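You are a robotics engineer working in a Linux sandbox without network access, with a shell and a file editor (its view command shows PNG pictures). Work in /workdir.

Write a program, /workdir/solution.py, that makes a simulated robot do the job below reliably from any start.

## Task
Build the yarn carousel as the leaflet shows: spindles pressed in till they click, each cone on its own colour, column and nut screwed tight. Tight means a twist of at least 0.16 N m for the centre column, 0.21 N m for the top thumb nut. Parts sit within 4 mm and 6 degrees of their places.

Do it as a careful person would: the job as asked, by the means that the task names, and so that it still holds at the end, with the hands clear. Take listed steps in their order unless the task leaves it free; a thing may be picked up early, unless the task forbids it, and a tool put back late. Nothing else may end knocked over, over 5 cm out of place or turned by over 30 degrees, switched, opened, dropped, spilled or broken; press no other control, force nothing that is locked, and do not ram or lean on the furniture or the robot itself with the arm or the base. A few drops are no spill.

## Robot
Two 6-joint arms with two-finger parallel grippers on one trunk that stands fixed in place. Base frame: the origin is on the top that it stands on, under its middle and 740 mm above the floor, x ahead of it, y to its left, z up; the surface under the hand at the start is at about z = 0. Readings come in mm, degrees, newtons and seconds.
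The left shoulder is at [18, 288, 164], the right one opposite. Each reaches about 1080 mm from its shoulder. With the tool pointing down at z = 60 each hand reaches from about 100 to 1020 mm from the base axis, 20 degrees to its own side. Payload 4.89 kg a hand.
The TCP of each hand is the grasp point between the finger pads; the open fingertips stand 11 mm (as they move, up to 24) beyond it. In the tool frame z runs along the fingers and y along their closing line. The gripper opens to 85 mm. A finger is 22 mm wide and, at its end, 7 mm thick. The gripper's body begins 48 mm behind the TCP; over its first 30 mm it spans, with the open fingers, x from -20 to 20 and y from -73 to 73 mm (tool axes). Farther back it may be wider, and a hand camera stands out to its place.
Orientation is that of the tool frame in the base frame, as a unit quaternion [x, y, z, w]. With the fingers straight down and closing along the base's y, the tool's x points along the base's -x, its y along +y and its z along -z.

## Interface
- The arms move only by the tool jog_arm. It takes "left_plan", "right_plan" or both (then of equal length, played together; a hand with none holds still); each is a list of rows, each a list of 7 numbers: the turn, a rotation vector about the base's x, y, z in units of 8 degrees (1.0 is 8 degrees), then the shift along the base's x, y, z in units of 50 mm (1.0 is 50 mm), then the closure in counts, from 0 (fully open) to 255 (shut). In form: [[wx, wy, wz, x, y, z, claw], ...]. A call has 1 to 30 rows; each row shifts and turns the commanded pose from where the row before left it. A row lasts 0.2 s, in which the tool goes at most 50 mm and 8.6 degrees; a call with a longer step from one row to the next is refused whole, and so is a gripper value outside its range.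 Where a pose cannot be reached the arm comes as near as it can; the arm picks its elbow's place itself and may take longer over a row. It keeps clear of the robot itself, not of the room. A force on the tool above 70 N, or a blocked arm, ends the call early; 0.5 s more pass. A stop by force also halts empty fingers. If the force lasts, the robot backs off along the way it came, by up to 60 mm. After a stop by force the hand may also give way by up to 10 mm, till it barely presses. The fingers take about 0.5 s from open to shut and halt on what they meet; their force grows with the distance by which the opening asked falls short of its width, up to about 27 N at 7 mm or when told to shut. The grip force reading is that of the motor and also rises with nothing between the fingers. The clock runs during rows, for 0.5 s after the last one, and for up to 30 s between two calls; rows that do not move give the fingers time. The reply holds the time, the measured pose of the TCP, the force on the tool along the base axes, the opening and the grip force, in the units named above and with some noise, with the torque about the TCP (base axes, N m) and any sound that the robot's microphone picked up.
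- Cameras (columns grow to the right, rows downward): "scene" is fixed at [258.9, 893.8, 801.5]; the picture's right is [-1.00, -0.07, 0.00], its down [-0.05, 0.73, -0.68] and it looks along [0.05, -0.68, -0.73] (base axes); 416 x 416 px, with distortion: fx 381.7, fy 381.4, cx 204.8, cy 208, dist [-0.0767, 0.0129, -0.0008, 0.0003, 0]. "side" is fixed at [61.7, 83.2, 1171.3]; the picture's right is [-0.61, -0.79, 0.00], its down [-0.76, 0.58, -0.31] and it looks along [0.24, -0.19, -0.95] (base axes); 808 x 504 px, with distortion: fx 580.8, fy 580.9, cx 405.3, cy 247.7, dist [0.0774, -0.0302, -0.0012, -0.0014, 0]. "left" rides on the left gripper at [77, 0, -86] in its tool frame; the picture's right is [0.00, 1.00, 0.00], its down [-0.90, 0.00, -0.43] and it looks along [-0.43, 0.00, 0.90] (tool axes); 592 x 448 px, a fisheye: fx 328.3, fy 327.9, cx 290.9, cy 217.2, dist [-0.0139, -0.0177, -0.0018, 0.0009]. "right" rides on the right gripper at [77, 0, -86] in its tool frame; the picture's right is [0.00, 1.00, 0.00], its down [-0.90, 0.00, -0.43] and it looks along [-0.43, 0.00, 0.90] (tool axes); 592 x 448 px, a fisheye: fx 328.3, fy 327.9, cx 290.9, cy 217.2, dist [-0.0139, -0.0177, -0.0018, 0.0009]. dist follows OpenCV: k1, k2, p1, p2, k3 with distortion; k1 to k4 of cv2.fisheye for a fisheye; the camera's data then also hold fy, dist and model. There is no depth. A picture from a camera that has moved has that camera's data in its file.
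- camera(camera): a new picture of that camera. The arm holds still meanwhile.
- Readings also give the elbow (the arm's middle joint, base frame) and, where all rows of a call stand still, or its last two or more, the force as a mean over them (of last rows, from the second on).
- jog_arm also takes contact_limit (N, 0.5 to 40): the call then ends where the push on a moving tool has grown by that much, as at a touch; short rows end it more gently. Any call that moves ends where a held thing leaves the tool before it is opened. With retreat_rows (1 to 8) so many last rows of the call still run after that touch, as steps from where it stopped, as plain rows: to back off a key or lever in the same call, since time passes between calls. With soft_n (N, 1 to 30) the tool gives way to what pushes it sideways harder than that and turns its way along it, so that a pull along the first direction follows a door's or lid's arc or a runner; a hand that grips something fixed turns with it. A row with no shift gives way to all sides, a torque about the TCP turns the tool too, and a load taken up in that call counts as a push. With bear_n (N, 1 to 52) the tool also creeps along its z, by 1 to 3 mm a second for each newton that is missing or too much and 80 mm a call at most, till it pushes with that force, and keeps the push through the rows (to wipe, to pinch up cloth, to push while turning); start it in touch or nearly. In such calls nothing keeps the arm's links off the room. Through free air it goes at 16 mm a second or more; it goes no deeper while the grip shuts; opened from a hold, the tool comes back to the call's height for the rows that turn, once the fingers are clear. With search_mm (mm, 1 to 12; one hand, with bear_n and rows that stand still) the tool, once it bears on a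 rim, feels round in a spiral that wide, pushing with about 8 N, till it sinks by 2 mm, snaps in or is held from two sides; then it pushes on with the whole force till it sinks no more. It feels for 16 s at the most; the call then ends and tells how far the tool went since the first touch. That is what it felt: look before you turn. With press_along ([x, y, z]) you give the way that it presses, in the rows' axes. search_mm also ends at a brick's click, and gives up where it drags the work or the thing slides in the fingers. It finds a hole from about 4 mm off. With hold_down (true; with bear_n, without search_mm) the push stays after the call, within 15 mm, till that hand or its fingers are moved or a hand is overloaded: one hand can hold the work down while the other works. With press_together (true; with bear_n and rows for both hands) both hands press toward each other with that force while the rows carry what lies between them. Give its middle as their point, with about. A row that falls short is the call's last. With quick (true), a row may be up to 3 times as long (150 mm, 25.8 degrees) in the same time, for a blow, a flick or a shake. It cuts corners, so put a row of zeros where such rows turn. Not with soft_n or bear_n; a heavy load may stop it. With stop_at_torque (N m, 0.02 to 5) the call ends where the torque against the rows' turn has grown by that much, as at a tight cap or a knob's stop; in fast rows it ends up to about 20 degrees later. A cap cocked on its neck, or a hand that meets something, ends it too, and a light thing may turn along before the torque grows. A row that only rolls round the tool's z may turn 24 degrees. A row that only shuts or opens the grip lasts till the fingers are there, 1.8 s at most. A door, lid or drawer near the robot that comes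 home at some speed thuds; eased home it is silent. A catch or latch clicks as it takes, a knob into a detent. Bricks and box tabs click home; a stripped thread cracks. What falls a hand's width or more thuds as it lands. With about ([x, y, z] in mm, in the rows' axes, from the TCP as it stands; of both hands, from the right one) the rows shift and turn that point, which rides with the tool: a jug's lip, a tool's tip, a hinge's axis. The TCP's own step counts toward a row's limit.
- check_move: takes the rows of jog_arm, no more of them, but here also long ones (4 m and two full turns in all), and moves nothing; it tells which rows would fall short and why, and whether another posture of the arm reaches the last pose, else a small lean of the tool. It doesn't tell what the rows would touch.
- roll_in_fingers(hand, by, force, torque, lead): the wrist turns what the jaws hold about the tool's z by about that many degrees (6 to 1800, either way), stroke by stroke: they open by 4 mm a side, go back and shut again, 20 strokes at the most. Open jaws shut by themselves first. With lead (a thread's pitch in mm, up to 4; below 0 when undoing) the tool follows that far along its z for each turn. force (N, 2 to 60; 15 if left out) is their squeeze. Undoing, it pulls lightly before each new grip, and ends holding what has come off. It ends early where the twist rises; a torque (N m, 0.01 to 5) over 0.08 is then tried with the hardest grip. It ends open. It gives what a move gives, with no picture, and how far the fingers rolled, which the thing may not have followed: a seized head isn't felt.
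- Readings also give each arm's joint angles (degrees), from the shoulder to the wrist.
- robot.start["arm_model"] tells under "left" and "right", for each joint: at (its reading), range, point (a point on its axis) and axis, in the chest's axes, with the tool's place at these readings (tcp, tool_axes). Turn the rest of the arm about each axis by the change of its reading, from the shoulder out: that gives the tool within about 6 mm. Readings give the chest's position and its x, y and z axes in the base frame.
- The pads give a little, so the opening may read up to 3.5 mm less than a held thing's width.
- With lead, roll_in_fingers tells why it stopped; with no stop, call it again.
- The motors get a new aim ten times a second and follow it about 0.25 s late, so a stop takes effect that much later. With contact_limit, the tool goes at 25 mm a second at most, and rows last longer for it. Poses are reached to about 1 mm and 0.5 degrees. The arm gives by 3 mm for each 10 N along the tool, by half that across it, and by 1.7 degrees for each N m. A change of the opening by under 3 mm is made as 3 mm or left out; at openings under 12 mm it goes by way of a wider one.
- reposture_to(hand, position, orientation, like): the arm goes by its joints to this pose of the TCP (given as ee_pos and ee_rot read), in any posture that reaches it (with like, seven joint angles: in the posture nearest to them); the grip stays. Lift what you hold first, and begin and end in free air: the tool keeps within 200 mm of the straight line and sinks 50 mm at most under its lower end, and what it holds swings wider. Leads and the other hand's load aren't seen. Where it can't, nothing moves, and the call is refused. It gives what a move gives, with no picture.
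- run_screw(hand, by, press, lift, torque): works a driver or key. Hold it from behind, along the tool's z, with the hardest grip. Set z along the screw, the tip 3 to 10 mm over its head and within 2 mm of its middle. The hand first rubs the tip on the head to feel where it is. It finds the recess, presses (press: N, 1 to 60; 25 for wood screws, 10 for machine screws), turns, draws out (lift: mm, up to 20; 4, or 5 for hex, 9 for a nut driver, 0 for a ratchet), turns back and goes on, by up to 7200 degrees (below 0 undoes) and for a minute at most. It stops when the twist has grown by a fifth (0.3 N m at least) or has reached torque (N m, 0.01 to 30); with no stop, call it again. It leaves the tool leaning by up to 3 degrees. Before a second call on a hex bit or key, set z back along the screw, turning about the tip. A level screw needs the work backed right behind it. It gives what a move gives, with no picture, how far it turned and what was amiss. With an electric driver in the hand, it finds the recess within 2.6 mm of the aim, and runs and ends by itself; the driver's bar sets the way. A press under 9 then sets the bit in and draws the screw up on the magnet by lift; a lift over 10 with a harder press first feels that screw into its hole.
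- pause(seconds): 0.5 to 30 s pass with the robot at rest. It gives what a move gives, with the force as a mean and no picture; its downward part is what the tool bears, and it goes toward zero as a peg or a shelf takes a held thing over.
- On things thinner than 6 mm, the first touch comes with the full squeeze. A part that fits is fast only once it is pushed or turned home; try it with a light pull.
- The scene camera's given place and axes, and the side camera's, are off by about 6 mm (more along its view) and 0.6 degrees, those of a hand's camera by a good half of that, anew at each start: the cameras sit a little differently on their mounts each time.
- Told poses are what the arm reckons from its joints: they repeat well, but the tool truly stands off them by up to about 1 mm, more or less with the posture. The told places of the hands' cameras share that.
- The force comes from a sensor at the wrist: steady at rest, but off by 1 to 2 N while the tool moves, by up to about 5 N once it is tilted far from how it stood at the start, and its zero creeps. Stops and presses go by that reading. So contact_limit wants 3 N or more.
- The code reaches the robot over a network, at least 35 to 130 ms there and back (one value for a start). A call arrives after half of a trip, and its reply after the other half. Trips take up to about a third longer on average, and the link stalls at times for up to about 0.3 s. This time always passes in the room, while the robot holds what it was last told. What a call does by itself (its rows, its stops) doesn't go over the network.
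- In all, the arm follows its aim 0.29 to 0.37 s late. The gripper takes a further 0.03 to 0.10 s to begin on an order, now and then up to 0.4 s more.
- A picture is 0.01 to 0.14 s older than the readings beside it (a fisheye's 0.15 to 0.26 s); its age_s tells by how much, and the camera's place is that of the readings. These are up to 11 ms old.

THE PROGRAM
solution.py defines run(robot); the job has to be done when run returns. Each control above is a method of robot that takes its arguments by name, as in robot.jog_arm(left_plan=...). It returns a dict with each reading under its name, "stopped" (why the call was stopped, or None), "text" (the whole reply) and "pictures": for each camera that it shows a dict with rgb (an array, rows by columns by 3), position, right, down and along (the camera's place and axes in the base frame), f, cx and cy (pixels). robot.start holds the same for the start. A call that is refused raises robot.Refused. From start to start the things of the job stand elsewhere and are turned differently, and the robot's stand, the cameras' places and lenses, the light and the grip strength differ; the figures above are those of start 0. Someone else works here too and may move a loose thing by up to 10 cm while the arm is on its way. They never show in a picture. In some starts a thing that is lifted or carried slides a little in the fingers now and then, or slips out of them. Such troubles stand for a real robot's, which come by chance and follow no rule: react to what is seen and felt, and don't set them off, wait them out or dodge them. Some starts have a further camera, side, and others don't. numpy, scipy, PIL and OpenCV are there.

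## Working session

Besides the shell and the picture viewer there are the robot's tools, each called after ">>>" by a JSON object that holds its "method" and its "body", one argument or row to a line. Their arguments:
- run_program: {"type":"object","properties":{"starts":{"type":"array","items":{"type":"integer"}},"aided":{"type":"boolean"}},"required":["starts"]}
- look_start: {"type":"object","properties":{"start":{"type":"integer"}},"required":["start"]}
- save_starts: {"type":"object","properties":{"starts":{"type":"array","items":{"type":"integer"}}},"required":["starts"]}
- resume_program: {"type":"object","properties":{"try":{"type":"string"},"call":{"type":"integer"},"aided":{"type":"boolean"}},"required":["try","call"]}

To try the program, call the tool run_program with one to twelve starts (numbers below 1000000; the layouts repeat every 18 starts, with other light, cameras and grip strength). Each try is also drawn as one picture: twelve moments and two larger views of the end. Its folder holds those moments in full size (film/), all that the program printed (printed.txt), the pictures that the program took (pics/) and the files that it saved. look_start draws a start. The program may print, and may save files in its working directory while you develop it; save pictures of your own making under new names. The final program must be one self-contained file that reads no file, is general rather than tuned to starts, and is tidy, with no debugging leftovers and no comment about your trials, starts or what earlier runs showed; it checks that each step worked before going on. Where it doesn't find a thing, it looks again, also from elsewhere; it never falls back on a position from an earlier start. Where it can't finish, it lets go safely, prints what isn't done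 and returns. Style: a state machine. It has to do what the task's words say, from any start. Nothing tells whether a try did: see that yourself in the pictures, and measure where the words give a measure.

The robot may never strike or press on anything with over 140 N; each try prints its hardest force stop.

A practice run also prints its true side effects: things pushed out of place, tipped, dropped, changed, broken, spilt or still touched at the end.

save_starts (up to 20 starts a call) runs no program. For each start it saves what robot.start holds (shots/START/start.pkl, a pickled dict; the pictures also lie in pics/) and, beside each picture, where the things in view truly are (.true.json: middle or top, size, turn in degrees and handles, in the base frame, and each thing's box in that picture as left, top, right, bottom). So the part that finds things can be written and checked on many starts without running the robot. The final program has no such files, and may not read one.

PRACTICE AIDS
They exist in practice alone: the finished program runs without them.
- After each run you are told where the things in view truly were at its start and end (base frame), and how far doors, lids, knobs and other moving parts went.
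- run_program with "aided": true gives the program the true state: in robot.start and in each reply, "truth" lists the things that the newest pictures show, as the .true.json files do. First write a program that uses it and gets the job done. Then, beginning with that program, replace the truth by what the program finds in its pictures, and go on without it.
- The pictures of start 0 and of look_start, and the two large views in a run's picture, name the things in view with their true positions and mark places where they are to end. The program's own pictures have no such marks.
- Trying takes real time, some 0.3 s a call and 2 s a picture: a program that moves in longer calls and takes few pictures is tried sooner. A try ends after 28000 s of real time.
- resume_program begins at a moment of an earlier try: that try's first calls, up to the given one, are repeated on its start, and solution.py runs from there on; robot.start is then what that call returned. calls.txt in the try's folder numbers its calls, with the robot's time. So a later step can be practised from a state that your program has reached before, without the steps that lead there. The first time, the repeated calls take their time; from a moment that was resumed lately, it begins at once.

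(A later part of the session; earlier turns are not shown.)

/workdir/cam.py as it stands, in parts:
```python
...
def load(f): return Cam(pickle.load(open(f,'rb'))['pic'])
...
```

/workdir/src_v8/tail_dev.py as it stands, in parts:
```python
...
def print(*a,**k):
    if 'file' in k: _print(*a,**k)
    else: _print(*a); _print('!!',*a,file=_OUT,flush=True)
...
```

View /workdir/runs/040_start126/film.png

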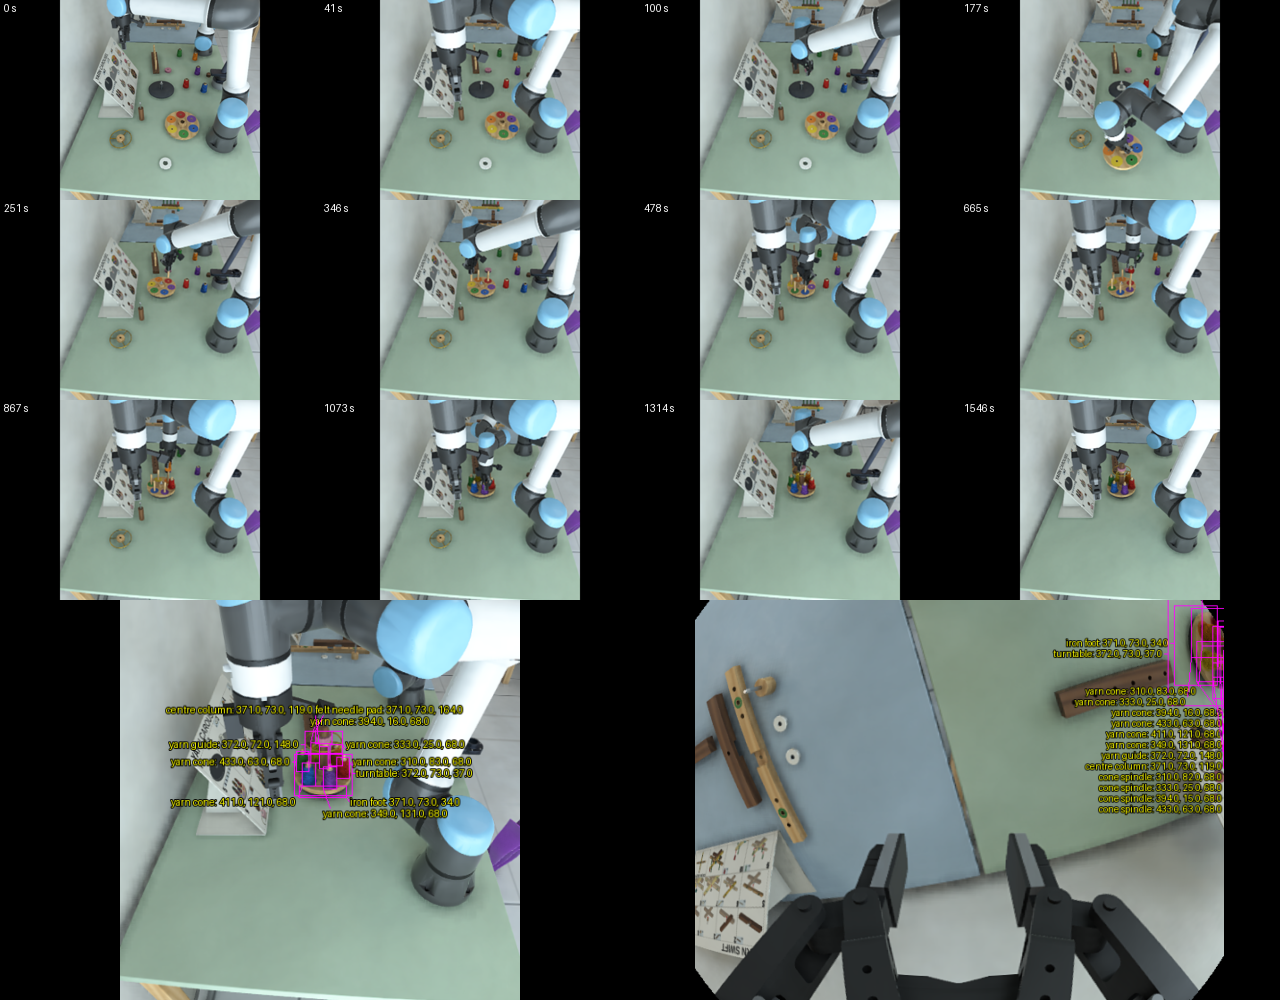

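View /workdir/runs/040_start124/film.png

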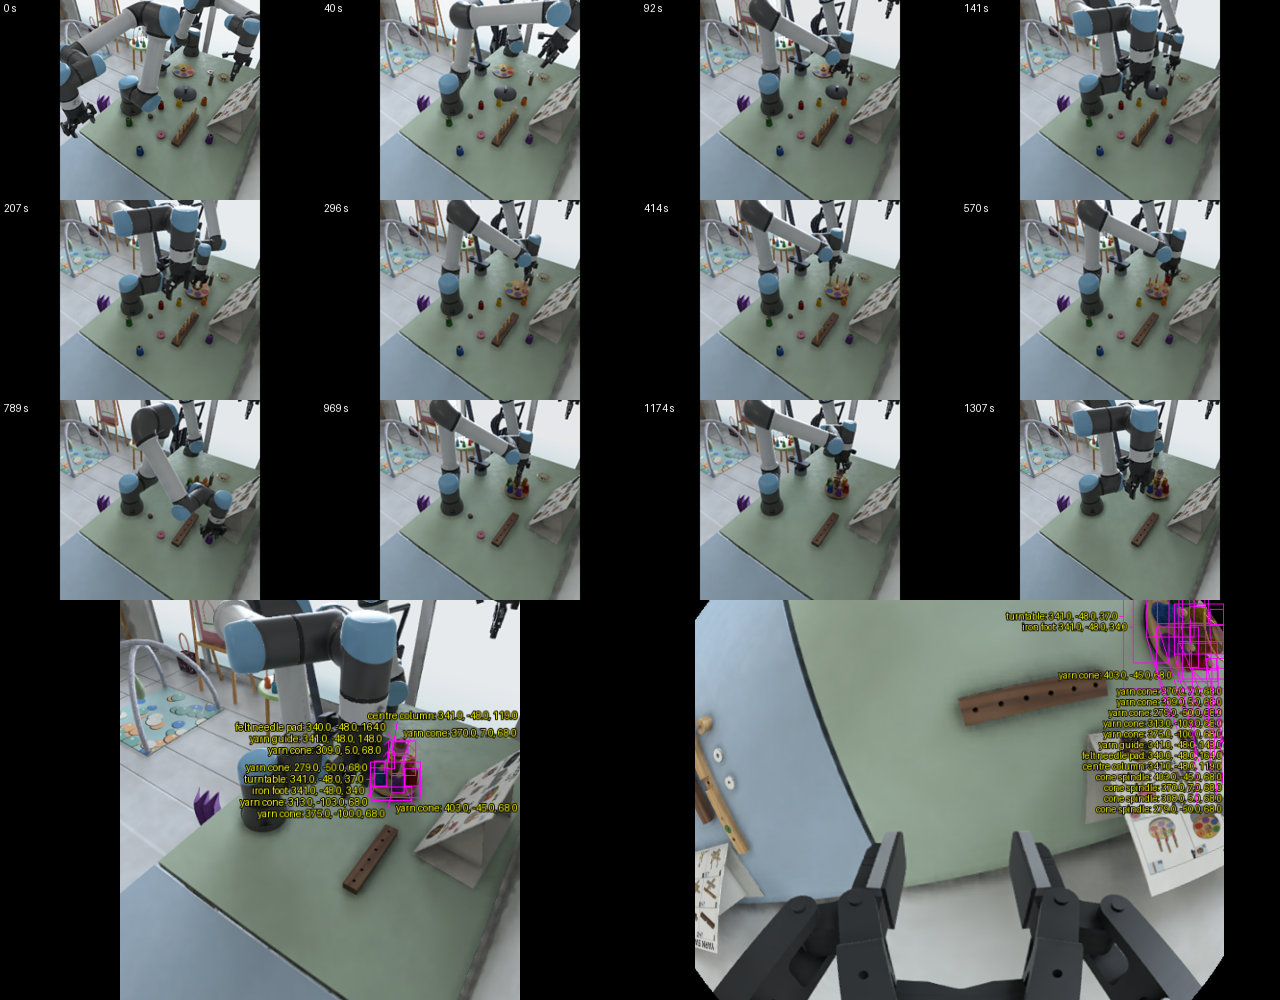

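```bash
cd /workdir && ls runs/040_start126 && ls runs/040_start126/pics | wc -l && head -5 runs/040_start126/calls.txt | cut -c1-250
```

```text
calls.txt
film
film.png
pics
printed.txt
solution.py
244
1 1.7 s jog_arm
2 3.7 s jog_arm
3 3.8 s check_move
4 7.3 s jog_arm
5 7.4 s check_move
```

```bash
cd /workdir && awk '$2>470 && $2<700' runs/040_start126/calls.txt | grep -v check_move | awk '{printf "%s@%s:%s ", $1,$2,substr($4,1,3)}'; echo; ls runs/040_start126/pics | grep png | tr '\n' ' '; cat mont.py
```

```text
259@471.6:jog 260@471.7:cam 261@473.1:jog 262@474.2:jog 263@475.4:jog 264@478.2:jog 265@479.1:jog 266@480.2:jog 267@481.4:jog 268@482.5:jog 269@484.6:jog 270@485.5:jog 271@486.6:jog 272@487.8:jog 273@488.9:jog 274@491.6:jog 275@495.1:jog 276@497.5:jog 277@499.8:jog 279@500.8:jog 280@502.7:jog 281@503.9:jog 282@505.0:jog 283@506.1:jog 284@511.2:jog 285@513.2:jog 287@518.5:jog 288@518.5:cam 289@519.6:jog 290@523.5:jog 291@523.6:cam 292@525.8:jog 293@528.1:jog 295@535.0:jog 296@535.1:cam 297@536.6:jog 298@537.8:jog 299@538.9:jog 300@541.6:jog 301@542.5:jog 302@543.6:jog 303@544.8:jog 304@545.9:jog 305@547.9:jog 306@548.8:jog 307@549.9:jog 308@551.1:jog 309@552.2:jog 310@554.9:jog 311@558.5:jog 312@560.9:jog 313@563.2:jog 315@564.2:jog 316@566.2:jog 317@567.3:jog 318@568.4:jog 319@569.6:jog 320@574.6:jog 321@576.5:jog 323@579.5:jog 324@579.6:cam 325@580.6:jog 326@585.0:jog 327@585.0:cam 328@586.7:jog 329@586.8:cam 330@589.0:jog 331@591.6:jog 333@596.6:jog 334@596.6:cam 336@599.4:jog 337@599.5:cam 339@602.0:jog 340@602.1:cam 341@603.5:jog 342@604.7:jog 343@605.8:jog 344@608.9:jog 345@612.6:jog 346@614.1:jog 347@616.1:jog 348@621.4:jog 350@626.8:jog 351@626.9:cam 353@630.4:jog 354@630.5:cam 355@632.1:jog 356@633.3:jog 357@634.4:jog 358@637.5:jog 359@640.0:jog 360@644.5:jog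 361@646.5:jog 362@651.4:jog 364@657.5:jog 365@657.6:cam 367@663.0:jog 368@663.1:cam 369@664.8:jog 370@666.0:jog 371@667.1:jog 372@670.4:jog 373@674.1:jog 374@675.7:jog 375@677.6:jog 376@682.7:jog 378@685.8:jog 379@685.9:cam 381@689.8:jog 382@689.9:cam 383@691.4:jog 384@692.6:jog 385@693.7:jog 386@697.0:jog 
000_left.png 000_right.png 000_scene.png 000_side.png 010_left.png 014_left.png 017_left.png 021_left.png 024_left.png 030_right.png 034_right.png 037_right.png 041_right.png 044_right.png 048_right.png 052_right.png 055_right.png 059_right.png 065_left.png 069_left.png 072_left.png 076_left.png 080_left.png 084_left.png 092_left.png 103_left.png 106_left.png 109_left.png 113_left.png 119_left.png 127_left.png 131_left.png 134_left.png 141_left.png 151_left.png 155_left.png 158_left.png 164_left.png 184_left.png 187_left.png 193_left.png 213_left.png 216_left.png 222_left.png 259_right.png 263_right.png 268_right.png 288_right.png 291_right.png 297_right.png 327_right.png 330_right.png 336_right.png 365_right.png 368_right.png 370_right.png 376_right.png 379_right.png 382_right.png 393_right.png 397_right.png 408_right.png 411_right.png 423_right.png 426_right.png 444_left.png 447_left.png 450_left.png 454_left.png 457_left.png 470_left.png 473_right.png 475_right.png 485_right.png 488_right.png 497_right.png 504_right.png 507_right.png 512_right.png 519_right.png 522_right.png 527_right.png 537_right.png 540_right.png 543_right.png 548_right.png 558_right.png 569_right.png 572_right.png 577_right.png 584_right.png 587_right.png 593_right.png 602_right.png 607_left.png 610_left.png 613_left.png 615_left.png 621_left.png 630_left.png 635_right.png 638_right.png 643_right.png 653_right.png 658_left.png 661_left.png 666_left.png 678_left.png 682_left.png 685_left.png 687_left.png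 691_left.png 699_left.png 700_left.png 703_left.png 706_left.png 711_left.png 721_left.png 726_right.png 729_right.png 734_right.png 748_right.png import sys,cv2,numpy as np
def mont(files,cols,out,scale=1.0,labels=None):
    ims=[]
    for i,f in enumerate(files):
        im=cv2.imread(f) if isinstance(f,str) else f.copy()
        if im is None: continue
        if scale!=1: im=cv2.resize(im,None,fx=scale,fy=scale,interpolation=cv2.INTER_AREA if scale<1 else cv2.INTER_CUBIC)
        lab=labels[i] if labels else (f[-28:] if isinstance(f,str) else str(i))
        cv2.putText(im,lab,(3,14),0,0.45,(0,255,255),1)
        ims.append(im)
    h=max(i.shape[0] for i in ims);w=max(i.shape[1] for i in ims)
    rows=(len(ims)+cols-1)//cols
    M=np.zeros((rows*h,cols*w,3),np.uint8)
    for k,im in enumerate(ims):
        M[k//cols*h:k//cols*h+im.shape[0],k%cols*w:k%cols*w+im.shape[1]]=im
    cv2.imwrite(out,M)
if __name__=='__main__':
    mont(sys.argv[4:],int(sys.argv[2]),sys.argv[1],float(sys.argv[3]))
```

```bash
cd /workdir && P=runs/040_start126/pics; python3 mont.py v/a126.png 3 0.8 $P/259_right.png $P/263_right.png $P/268_right.png $P/288_right.png $P/297_right.png $P/327_right.png $P/336_right.png $P/365_right.png $P/370_right.png $P/376_right.png $P/382_right.png $P/393_right.png; for i in 259 263 268 288 291 297 327 330 336 365 368 370 376 379 382 393; do python3 - <<E
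import json
d=json.load(open('$P/${i}_right.json'))
print($i,{k:d[k] for k in d if k in('position','t')})
E
done
```

```text
259 {'position': [400.0, -174.3, 233.5]}
263 {'position': [400.4, -174.4, 180.1]}
268 {'position': [349.4, 71.6, 228.2]}
288 {'position': [405.4, -215.7, 233.9]}
291 {'position': [405.9, -215.6, 180.1]}
297 {'position': [296.8, 69.5, 229.1]}
327 {'position': [373.6, -323.8, 233.7]}
330 {'position': [373.3, -324.7, 179.8]}
336 {'position': [261.8, 18.2, 228.9]}
365 {'position': [179.6, -34.1, 197.5]}
368 {'position': [180.0, -36.0, 136.6]}
370 {'position': [179.0, -36.2, 137.7]}
376 {'position': [260.5, 34.0, 272.8]}
379 {'position': [258.0, 71.3, 272.6]}
382 {'position': [258.4, 93.9, 272.4]}
393 {'position': [316.3, -32.8, 272.7]}
```

View /workdir/v/a126.png

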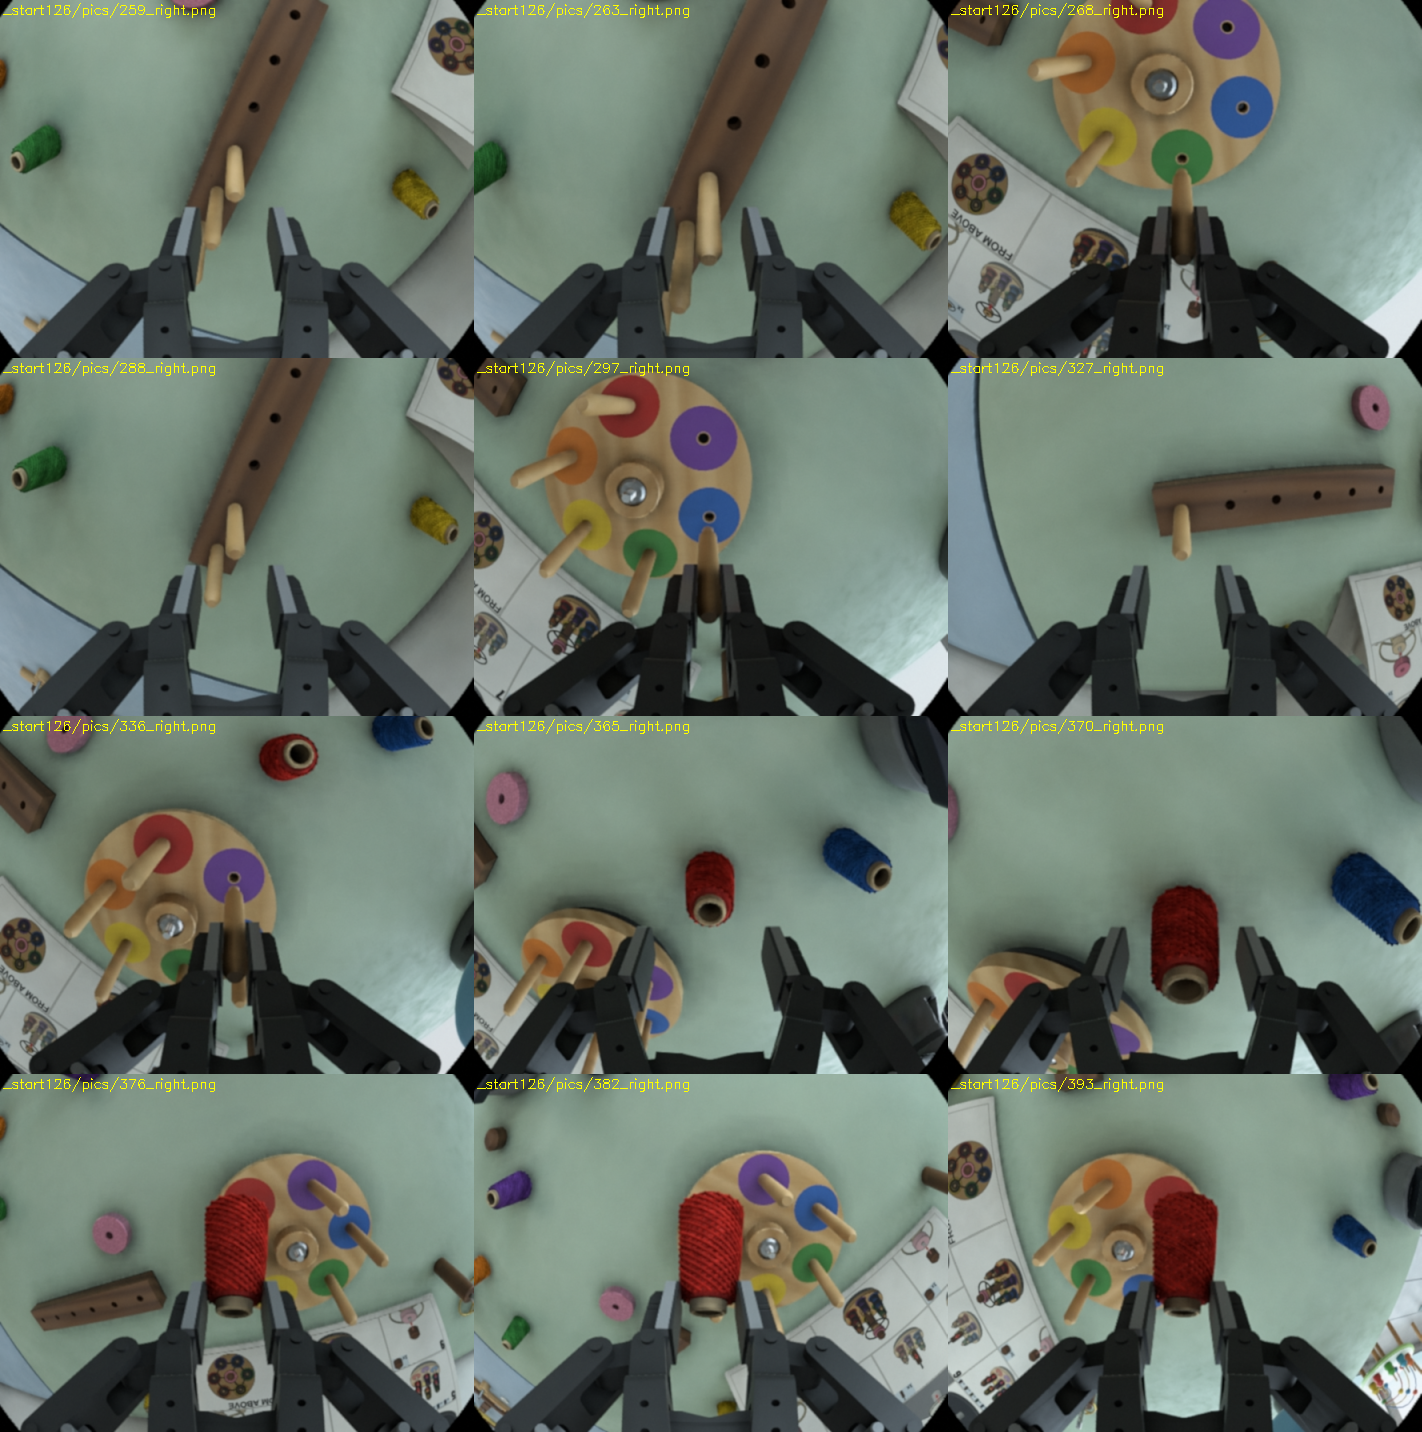

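```bash
cd /workdir && cat src/p3.py src/p4.py
```

```text
# ---------------------------------------------------------------------------------------------
# Finding things in pictures
# ---------------------------------------------------------------------------------------------

def spun(angle):
    return Rotation.from_euler('z', angle, degrees=True).as_matrix()


def axes_along(axis):
    """Axes of a solid whose own axis is the given one."""
    hinge = unit(np.cross(UP, axis) + [1e-7, 0.0, 0.0])
    return Rotation.from_rotvec(np.arccos(np.clip(axis[2], -1, 1)) * hinge).as_matrix()


def outline_scores(shape, surfaces, middles, axes, pictures, ground=('mat',), blockers=()):
    """For each pose, from 0 to 1: how well a thing of these surfaces fills the shape's outline and ends there."""
    drum = shape.drums[0]
    origins = middles - shape.waist * axes
    scores, refuted = np.zeros((2, len(pictures) + 1, len(origins)))
    views = np.zeros(len(origins))
    for row, picture in enumerate(pictures):
        labels = picture.read(picture.surfaces, middles[:, None] + 0.7 * drum[1] * toward(np.arange(4) * 90.0))
        views += (labels != UNSEEN).sum(1) >= 2
        refuted[row] = is_among(labels, ('mat',)).sum(1) >= 3
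        likely = np.flatnonzero(is_among(labels, surfaces).sum(1) >= 2)
        for chunk in np.array_split(likely, len(likely) // 2000 + 1) if len(likely) else ():
            points, across, on = drum_outline(drum, origins[chunk], axes[chunk], picture.eye, 2 * shape.band)
            inner, outer = points - shape.band * across, points + shape.band * across
            seen = on & picture.shows(inner, blockers) & picture.shows(outer)
            count = np.maximum(seen.sum(1), 0.6 * on.sum(1))
            step = np.linalg.norm((picture.read(picture.looks, inner) - picture.read(picture.looks, outer))
                                  * [1.0, 0.7, 0.5], axis=-1)
            filled = (seen * picture.is_of(surfaces, inner) * np.clip(step / 0.1 - 0.7, 0, 1)).sum(1) / count
            grounded = (seen * picture.is_of(ground, outer)).sum(1) / count if ground else 1.0
            scores[row, chunk] = filled * np.minimum(grounded / 0.5, 1.0)
    best = np.sort(scores, 0)[::-1]
    merit = best[0] if len(pictures) == 1 else 0.6 * best[0] + 0.4 * np.where(views > 1, best[1], 0.6 * best[0])
    return merit * (1 - refuted.sum(0) / np.maximum(views, 1))


def filling(solid, surfaces, pictures, ground, blockers):
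    return outline_scores(solid.shape, surfaces, solid.middle[None], solid.axis[None], pictures, ground, blockers)[0]


def likely_places(surfaces, pictures, places, radius):
    """Those of the places about which the pictures show these surfaces."""
    views, hits = np.zeros((2, len(places)))
    for picture in pictures:
        labels = picture.read(picture.surfaces, places + [0.65 * radius, 0.0, 0.0])
        views += labels != UNSEEN
        hits += is_among(labels, surfaces)
    return places[(hits > 0) & (hits >= 0.4 * views)]


def seek(shape, surfaces, pictures, places, axes=UP[None], least=0.45, **options):
    """The best poses, as (score, solid), for a shape whose main drum has its middle at one of the places."""
    if len(places) * len(axes) > 3000:
        places = likely_places(surfaces, pictures, places, shape.drums[0][1])
    middles, axes = np.repeat(places, len(axes), 0), np.tile(axes, (len(places), 1))
    scores = outline_scores(shape, surfaces, middles, axes, pictures, **options)
    return [(scores[i], Solid(shape, middles[i] - shape.waist * axes[i], axes_along(axes[i])))
            for i in peaks(scores, middles, least, max(shape.drums[0][1], 15.0))]


def waist_grid(shape, centre, span):
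    """Places for the middle of the main drum, about a given one and level with it."""
    return grid_points((centre[0] - span, centre[0] + span), (centre[1] - span, centre[1] + span),
                       0.8 * shape.band, centre[2])


def peaks(scores, places, least, spacing):
    """Indices of the best scores that lie apart from each other, the best first."""
    scores, found = scores.copy(), []
    while len(scores) and scores.max() >= least and len(found) < 12:
        found.append(int(scores.argmax()))
        scores[np.linalg.norm(places - places[found[-1]], axis=1) < spacing] = 0.0
    return found


def turntable_spin(origin, pictures, last=None):
    """The bearing of the red disc; where the pictures leave a choice, the one nearest to the last."""
    angles = np.arange(0.0, 360.0, 1.5)
    votes = np.zeros(len(angles)) if last is None else -np.abs(wrap(angles - last)) / 20.0
    for picture in pictures:
        for index, colour in enumerate(COLOURS):
            points = (origin + 16 * UP + SOCKET_CIRCLE * toward(angles + 60.0 * index)[:, None]
                      + 22.0 * toward(np.arange(0.0, 360.0, 15.0)))
            votes += picture.is_of((colour,), points).sum(1)
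    return angles[ndimage.uniform_filter1d(votes, 5, mode='wrap').argmax()]


def spoke_spin(guide, pictures):
    """The angle about the yarn guide's axis at which a spoke shows: a brass line that stands out from both sides."""
    angles = np.arange(0.0, 120.0, 1.0)
    ways = toward(angles + [[0.0], [120.0], [240.0]])
    lines, beside = 8 * UP + np.arange(25.0, 49.0)[:, None, None, None] * ways, 3.5 * np.cross(UP, ways)
    votes = np.zeros(len(angles))
    for picture in pictures:
        on, left, right = (picture.read(picture.smooth, guide.point(lines + side * beside)) for side in (0, -1, 1))
        contrast = np.minimum(np.linalg.norm(on - left, axis=-1), np.linalg.norm(on - right, axis=-1))
        brassy = picture.is_of(('yellow', 'orange', 'wood'), guide.point(lines))
        votes += (np.minimum(contrast, 25.0) * brassy).sum((0, 1))
    return angles[ndimage.uniform_filter1d(votes, 5, mode='wrap').argmax()]


def find_spin(solid, pictures, last=None):
    """Turns a solid that is not the same all round to where the pictures show its marks."""
    if solid.shape is TURNTABLE:
        solid.axes = spun(turntable_spin(solid.origin, pictures, last))
    elif solid.shape is GUIDE:
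        solid.axes = solid.axes @ spun(spoke_spin(solid, pictures))


def seek_fallen(shape, surfaces, pictures, grounds, slopes, **options):
    """The best poses, as (score, solid), for a shape that rests with its middle over one of the ground points."""
    z0, r0, z1, _ = shape.drums[0]
    step = np.degrees(1.6 * shape.band / max((z1 - z0) / 2, r0))
    found = []
    for slope in np.radians(slopes):
        count = int(360 * np.cos(slope) / step) + 1
        axes = np.cos(slope) * toward(np.arange(count) * 360.0 / count) + np.sin(slope) * UP
        resting = Solid(shape, np.zeros(3), axes_along(axes[0]))
        places = likely_places(surfaces, pictures, grounds + (resting.middle[2] - resting.lowest) * UP, r0)
        found += seek(shape, surfaces, pictures, places, axes, 0.3, **options)[:3]
    return found


def find_easel(pictures):
    """The leaflet, by its lower edge and its sides against the mat; None where it is not seen."""
    def score(candidates, band):
        slope = np.radians(LEAFLET_SLOPE)
        rise = (np.cos(slope) * toward(candidates[:, 2]) + np.sin(slope) * UP)[:, None]
        across, front = toward(candidates[:, 2] + 90.0)[:, None], (candidates * [1, 1, 0])[:, None]
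        along, up = np.linspace(-0.92, 0.92, 14)[:, None], np.linspace(0.06, 0.6, 7)[:, None] * LEAFLET_LENGTH
        edges = [(front + along * LEAFLET_HALF_WIDTH * across, rise)]
        edges += [(front + side * LEAFLET_HALF_WIDTH * across + up * rise, -side * across) for side in (-1, 1)]
        total = 0.0
        for picture, (edge, inward) in itertools.product(pictures, edges):
            against_mat = inward is rise or ((picture.eye - edge) * inward).sum(-1) > 0
            total += (picture.is_of(('white',), edge + band * inward) & against_mat
                      & picture.is_of(('mat',), edge - band * inward)).sum(1) / 28
        return total

    def around(centre, spans, steps):
        return centre + np.array(list(itertools.product(*[np.arange(-a, a + 0.1, b) for a, b in zip(spans, steps)])))

    best = np.array([520.0, 0.0, 0.0])
    for spans, steps, band in (((140, 330, 30), (20, 30, 6), 20.0), ((24, 32, 6), (6, 8, 2), 8.0),
                               ((6, 8, 2), (2, 2, 0.5), 3.0)):
        candidates = around(best, spans, steps)
        scores = score(candidates, band)
        best = candidates[scores >= 0.97 * scores.max()].mean(0)
    return Easel(best * [1, 1, 0], best[2]) if scores.max() > 0.6 else None


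# ---------------------------------------------------------------------------------------------
# What is known of the table
# ---------------------------------------------------------------------------------------------

@dataclass(frozen=True)
class Kind:
    """How a part is held and where it goes; heights are those of its underside, but for pinch.

    width: the opening at which the fingers hold it
    pinch: the height on the part down to which the fingers come
    bite: how far above that the middle of the grip lies
    entry, seat: where it meets its peg or socket, and where it comes to rest
    twist: the torque that it is screwed down with, in N m
    """
    shape: Shape
    width: float
    pinch: float
    bite: float
    entry: float
    seat: float
    twist: float = 0.0

    def fits(self, opening):
        return abs(opening - self.width) < 0.15 * self.width + 2.0


KINDS = {
    'ring': Kind(RING, 53.7, 2.0, 3.5, 54.0, 12.0),
    'turntable': Kind(TURNTABLE, 41.5, 18.5, 9.0, 54.0, 20.0),
    'spindle': Kind(SPINDLE, 11.9, 58.0, 12.0, 36.0, 24.5),
    'cone': Kind(CONE, 33.3, 28.0, 12.0, 111.5, 36.0),
    'column': Kind(COLUMN, 27.5, 64.0, 12.0, 68.0, 55.0, 0.3),
    'guide': Kind(GUIDE, 38.5, 3.0, 6.5, 183.0, 140.0),
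    'pad': Kind(PAD, 41.0, 2.5, 8.0, 183.0, 156.0),
    'nut': Kind(NUT, 31.3, 3.0, 9.0, 183.0, 172.0, 0.32),
}
FOOT_SURFACES = ('dark', 'white')
RACK_TOP, RACK_PITCH, SPINDLE_IN_RACK = 27.0, 42.0, 12.0
TABLE = ((-20.0, 730.0), (-780.0, 780.0))

# A part that falls on the built carousel may stay perched: at these heights and slopes, within this radius and top.
PERCH_HEIGHTS, PERCH_SLOPES, PERCH_ROOM = (86.0, 96.0, 106.0, 149.0), (90, 78, 66, 50, 0), (75.0, 225.0)


@dataclass(eq=False)
class Part:
    """A part and what is known of it.

    solid, taken_from: where it is, if that is known, and where it was last picked up
    leads: places at which to look for it, once it is lost
    home, fastened: whether it is done with, and whether it has clicked in or come tight
    blocked: an arm that does not get to its seat
    failed_grips: the grips after which a step failed
    visits: how often each state has been entered for it
    """
    name: str
    kind: Kind
    surfaces: tuple
    socket: int = None
    solid: Solid = None
    taken_from: Solid = None
    home: bool = False
    fastened: bool = False
    leads: list = field(default_factory=list)
    blocked: Arm = None
    failed_grips: list = field(default_factory=list)
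    visits: Counter = field(default_factory=Counter)

    @property
    def shape(self):
        return self.kind.shape

    def lose(self, place):
        """Forgets where it is, but for a place at which to look first."""
        self.solid, self.home, self.leads = None, False, [place * [1, 1, 0]]


def leaflet_parts():
    """The parts in the order of the leaflet."""
    return ([Part('thrust ring', KINDS['ring'], ('white',)), Part('turntable', KINDS['turntable'], ('wood',) + COLOURS)]
            + [Part(f'spindle on {colour}', KINDS['spindle'], ('wood',), i) for i, colour in enumerate(COLOURS)]
            + [Part(f'{colour} cone', KINDS['cone'], (colour,), i) for i, colour in enumerate(COLOURS)]
            + [Part('centre column', KINDS['column'], ('wood',)), Part('yarn guide', KINDS['guide'], ('wood',)),
               Part('felt pad', KINDS['pad'], ('pink',)), Part('thumb nut', KINDS['nut'], ('wood',))])


class Table:
    def __init__(self, arms):
        self.parts = leaflet_parts()
        self.turntable, self.column = self.parts[1], self.parts[-4]
        self.foot = self.rack = self.easel = None
        self.fixed_posts = TRUNK_POSTS + [(*arm.base[:2], *size) for arm in arms for size in ((76, 100), (62, 235))]
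        self.pictures = []

    def solids(self, without=None):
        return [part.solid for part in self.parts if part.solid is not None and part is not without]

    def posts(self, without=None):
        posts = self.fixed_posts + [post for solid in self.solids(without) for post in solid.posts()]
        if self.foot is not None:
            posts += self.foot.posts()
        if self.rack is not None:
            posts += [(*self.rack.point([0, 0, z])[:2], 27.0, RACK_TOP) for z in np.linspace(12, 248, 11)]
        return np.array(posts, float)

    def strays(self):
        posts = [post for part in self.parts if part.solid is not None and not part.home for post in part.solid.posts()]
        return np.reshape(posts, (-1, 4)) + [0.0, 0.0, 100.0, 0.0]

    def blockers(self, part, place):
        """The things about a place that may hide some of a part."""
        solids = self.solids(part) + [solid for solid in (self.foot, self.rack) if solid is not None]
        return [solid for solid in solids if apart(solid.middle, place) < 200]

    def seat_of(self, part):
        """Where the middle of a part's underside belongs."""
        place = self.foot.origin if part.socket is None else self.turntable.solid.point(SOCKETS[part.socket])
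        return np.array([place[0], place[1], part.kind.seat])

    def is_at_seat(self, part):
        return part.solid.plumb and np.linalg.norm(part.solid.origin - self.seat_of(part)) < 3.0

    def spindle_nearest(self, place):
        spindles = [part for part in self.parts if part.shape is SPINDLE]
        return min(spindles, key=lambda part: apart(self.seat_of(part), place))

    def move_carousel(self, origin, axes=None):
        """Takes the foot to be at a new place, with all that is built on it."""
        self.foot.origin = origin * [1, 1, 0]
        for part in self.parts:
            if part.home:
                part.solid = Solid(part.shape, self.seat_of(part), part.solid.axes)
                if part is self.turntable and axes is not None:
                    part.solid.axes = axes

    def is_taken(self, solid, part=None):
        """Whether something else is known to be where this solid would be."""
        if self.easel is not None and self.easel.gap(np.r_[solid.middle, 0.0][None, None])[0] < 5.0:
            return True
        radius = min(solid.shape.drums[0][1], 20.0)
        posts = self.posts(part)
        over = np.hypot(*(posts[:, :2] - solid.middle[:2]).T) < posts[:, 2] + 0.5 * radius
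        return bool((over & (posts[:, 3] > (solid.lowest + 5.0 if solid.plumb else solid.middle[2] + 2.0))).any())

    def measure(self, last, surfaces, picture, span, blockers, ground=('mat',)):
        """A thing as a picture shows it, up to span from its last place and standing as it did; or None."""
        found = seek(last.shape, surfaces, [picture], waist_grid(last.shape, last.middle, span), last.axis[None],
                     0.35, ground=ground, blockers=blockers)
        guesses = [(last.copy(), 5.0)] + [(guess, 1.6 * last.shape.band) for _, guess in found[:3]]
        best, best_share = None, 0.55
        for guess, reach in guesses:
            find_spin(guess, [picture], last.spin)
            share = fit_edges(guess, [picture], reach=reach, blockers=blockers)
            better = share > best_share + (0.05 if best else 0.0)
            if better and filling(guess, surfaces, [picture], ground, blockers) > 0.3:
                best, best_share = guess, share
        return best

    def recheck_carousel(self, picture, span=14.0, blockers=()):
        """Measures the foot, or the turntable once it is on, in a picture; tells whether that worked."""
        turntable = self.turntable
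        last, surfaces = (turntable.solid, turntable.surfaces) if turntable.home else (self.foot, FOOT_SURFACES)
        found = self.measure(last, surfaces, picture, span, [*blockers, *self.solids(turntable)])
        if found is not None:
            self.move_carousel(found.origin, found.axes)
        return found is not None

    def recheck(self, part, picture, span):
        """Measures a loose part in a picture; tells whether that worked."""
        blockers = self.blockers(part, part.solid.origin)
        found = self.measure(part.solid, part.surfaces, picture, span, blockers, ('mat',) if span > 30 else None)
        if found is None or span > 30 and self.is_taken(found, part):
            return False
        part.solid = found
        return True

    def take_stock(self, pictures):
        """Finds the foot, the rack and all loose parts that stand upright in pictures of the whole table."""
        self.pictures = pictures
        self.easel = self.easel or find_easel(pictures)
        loose = [part for part in self.parts if not part.home]
        for part in loose:
            part.solid = None
        if not self.parts[0].home:
            feet = seek(FOOT, FOOT_SURFACES, pictures, grid_points(*TABLE, 6.0, FOOT.waist), least=0.7)
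            if feet:
                self.foot = feet[0][1]
                fit_edges(self.foot, pictures)
        racks = seek(RACK, ('wood',), pictures, grid_points(*TABLE, 8.0, 13.0), toward(np.arange(0.0, 180.0, 3.0)))
        self.rack = Solid(RACK, racks[0][1].origin - 8.0 * UP, racks[0][1].axes) if racks else None
        self.find_standing([part for part in loose if part.shape is not SPINDLE])
        if self.rack is not None:
            self.find_in_rack([part for part in loose if part.shape is SPINDLE])

    def find_standing(self, parts):
        """Finds parts that stand on the mat; where two claim one place, the better match gets it."""
        sightings = []
        for part in parts:
            places = grid_points(*TABLE, 0.9 * part.shape.band, part.shape.waist)
            found = seek(part.shape, part.surfaces, self.pictures, places)
            sightings += [(score, part, solid) for score, solid in found if not self.is_taken(solid)][:4]
        for score, part, solid in sorted(sightings, key=FIRST, reverse=True):
            if part.solid is None and not self.is_taken(solid):
                find_spin(solid, self.pictures)
                if score + fit_edges(solid, self.pictures, reach=3.0) > 0.9:
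                    part.solid = solid

    def find_in_rack(self, spindles):
        """Finds the spindles that stand in the rack, and allots them from left to right."""
        line = self.rack.point([[0, 0, z] for z in np.arange(0.0, 262.0, 2.0)])
        places = (line[:, None] + np.arange(-10.0, 10.1, 2.0)[:, None] * np.cross(UP, self.rack.axis)).reshape(-1, 3)
        places[:, 2] = SPINDLE_IN_RACK + SPINDLE.waist
        found = []
        for _, solid in seek(SPINDLE, ('wood',), self.pictures, places, least=0.7, ground=None):
            if all(apart(solid.origin, other.origin) > 0.75 * RACK_PITCH for other in found):
                found.append(solid)
        for part, solid in zip(spindles[::-1], sorted(found[:len(spindles)], key=lambda solid: solid.origin[1])):
            fit_edges(solid, self.pictures, reach=2.0, blockers=[self.rack])
            part.solid = solid

    def bare(self, places, margin):
        """Those of the places on the mat that no known thing stands on."""
        posts = self.posts()
        for x, y, radius, _ in posts:
            places = places[np.hypot(places[:, 0] - x, places[:, 1] - y) > radius + margin]
        return places[self.easel.gap(np.c_[places, np.zeros(len(places))][:, None]) > margin]

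    def leads(self, part):
        """Places at which the pictures of the whole table may show a fallen part, the likeliest first."""
        shape = part.shape
        grounds = self.bare(grid_points(*TABLE, 0.9 * shape.band), 3.0)
        found = seek_fallen(shape, part.surfaces, self.pictures, grounds, shape.rests)
        middles = np.reshape([solid.middle for _, solid in found], (-1, 3))
        return [middles[i] * [1, 1, 0] for i in peaks(np.array([score for score, _ in found]), middles, 0.4, 80.0)[:3]]

    def best_fit(self, part, pictures, guesses, blockers):
        """The guess that fits the pictures best once it is shifted and turned to, as (merit, solid)."""
        fits = [(0.0, None)]
        for guess in guesses:
            find_spin(guess, pictures)
            share = fit_edges(guess, pictures, TUMBLING, 5.0, blockers)
            fits.append((share + filling(guess, part.surfaces, pictures, None, blockers), guess))
        return max(fits, key=FIRST)

    def resting_places(self, shape, centre):
        """How a fallen shape may rest about a place: first flat, then leaning, then perched on the cones or the guide.

        Each way is given as (points of the ground, slopes of the axis, surfaces that show round it).
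        """
        about = grid_points(centre[0] + [-130.0, 130.0], centre[1] + [-130.0, 130.0], 0.9 * shape.band)
        on_carousel = about[np.hypot(*(about - self.foot.origin)[:, :2].T) < 88.0]
        on_carousel[:, 2] = 36.0 if self.turntable.home else 12.0
        places = [(self.bare(about, -4.0), shape.rests, ('mat',)), (on_carousel, shape.rests, None)]
        if self.rack is not None:
            local = (about + self.rack.origin[2] * UP - self.rack.origin) @ self.rack.axes
            on_rack = about[(np.hypot(*local[:, :2].T) < 22.0) & (np.abs(local[:, 2] - RACK.waist) < RACK.waist)]
            places.append((on_rack + (RACK_TOP - 3.0) * UP, (0,) if shape is SPINDLE else shape.rests, None))
        leaning = [(self.bare(about, -14.0), shape.leans, None), (on_carousel, shape.leans, None)]
        perched = [(on_carousel * [1, 1, 0] + height * UP, PERCH_SLOPES, None) for height in PERCH_HEIGHTS]
        return [places, leaning] + [perched] * self.column.home

    def study(self, part, pictures, centre):
        """A fallen part as pictures from several sides show it about a place, however it lies; or None."""
        shape, blockers = part.shape, self.blockers(part, centre)
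        guesses = [Solid(shape, self.seat_of(part) + rise * UP) for rise in (0.0, 5.0)]
        guesses += [part.taken_from.copy()] if part.taken_from is not None else []
        merit, best = 0.0, None
        for searches in self.resting_places(shape, centre):
            if merit < 1.55:
                found = [item for grounds, slopes, ground in searches for item in seek_fallen(
                    shape, part.surfaces, pictures, grounds, slopes, ground=ground, blockers=blockers)]
                solids = [solid for _, solid in sorted(found, key=FIRST, reverse=True) if not self.is_taken(solid)][:8]
                guesses += solids + [solid.flipped() for solid in solids if not solid.upright and solid.axis[2] > -0.95]
                merit, best = max((merit, best), self.best_fit(part, pictures, guesses, blockers), key=FIRST)
                guesses = []
        if merit < 1.25:
            return None
        if best.plumb and abs(best.origin[2]) < 3.5:
            best = Solid(shape, best.origin * [1, 1, 0], spun(best.spin))
            fit_edges(best, pictures, blockers=blockers)
        return best

    def is_seated(self, part, picture):
        """Whether a picture shows a part where it belongs."""
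        self.recheck_carousel(picture)
        guess, freedom = part.solid.copy(), np.diag([0.5, 0.5, 3.0, 0.01, 0.01, 0.0])
        share = fit_edges(guess, [picture], freedom, blockers=self.blockers(part, guess.origin))
        return share > 0.55 and np.linalg.norm(guess.origin - part.solid.origin) < 3.0
```

```bash
cd /workdir && P=runs/040_start126/pics; cat $P/376_right.json; echo; python3 mont.py v/b126.png 3 0.8 $P/376_right.png $P/379_right.png $P/382_right.png $P/393_right.png $P/397_right.png $P/408_right.png $P/411_right.png $P/423_right.png $P/426_right.png $P/444_left.png $P/457_left.png $P/470_left.png
```

```text
{"position": [260.5, 34.0, 272.8], "right": [0.1723, 0.9849, -0.0156], "down": [0.8928, -0.1496, 0.4249], "along": [0.4162, -0.0872, -0.9051], "f": 328.3, "cx": 290.9, "cy": 217.2, "fy": 327.9, "dist": [-0.0139, -0.0177, -0.0018, 0.0009], "model": "fisheye", "age_s": 0.25}
```

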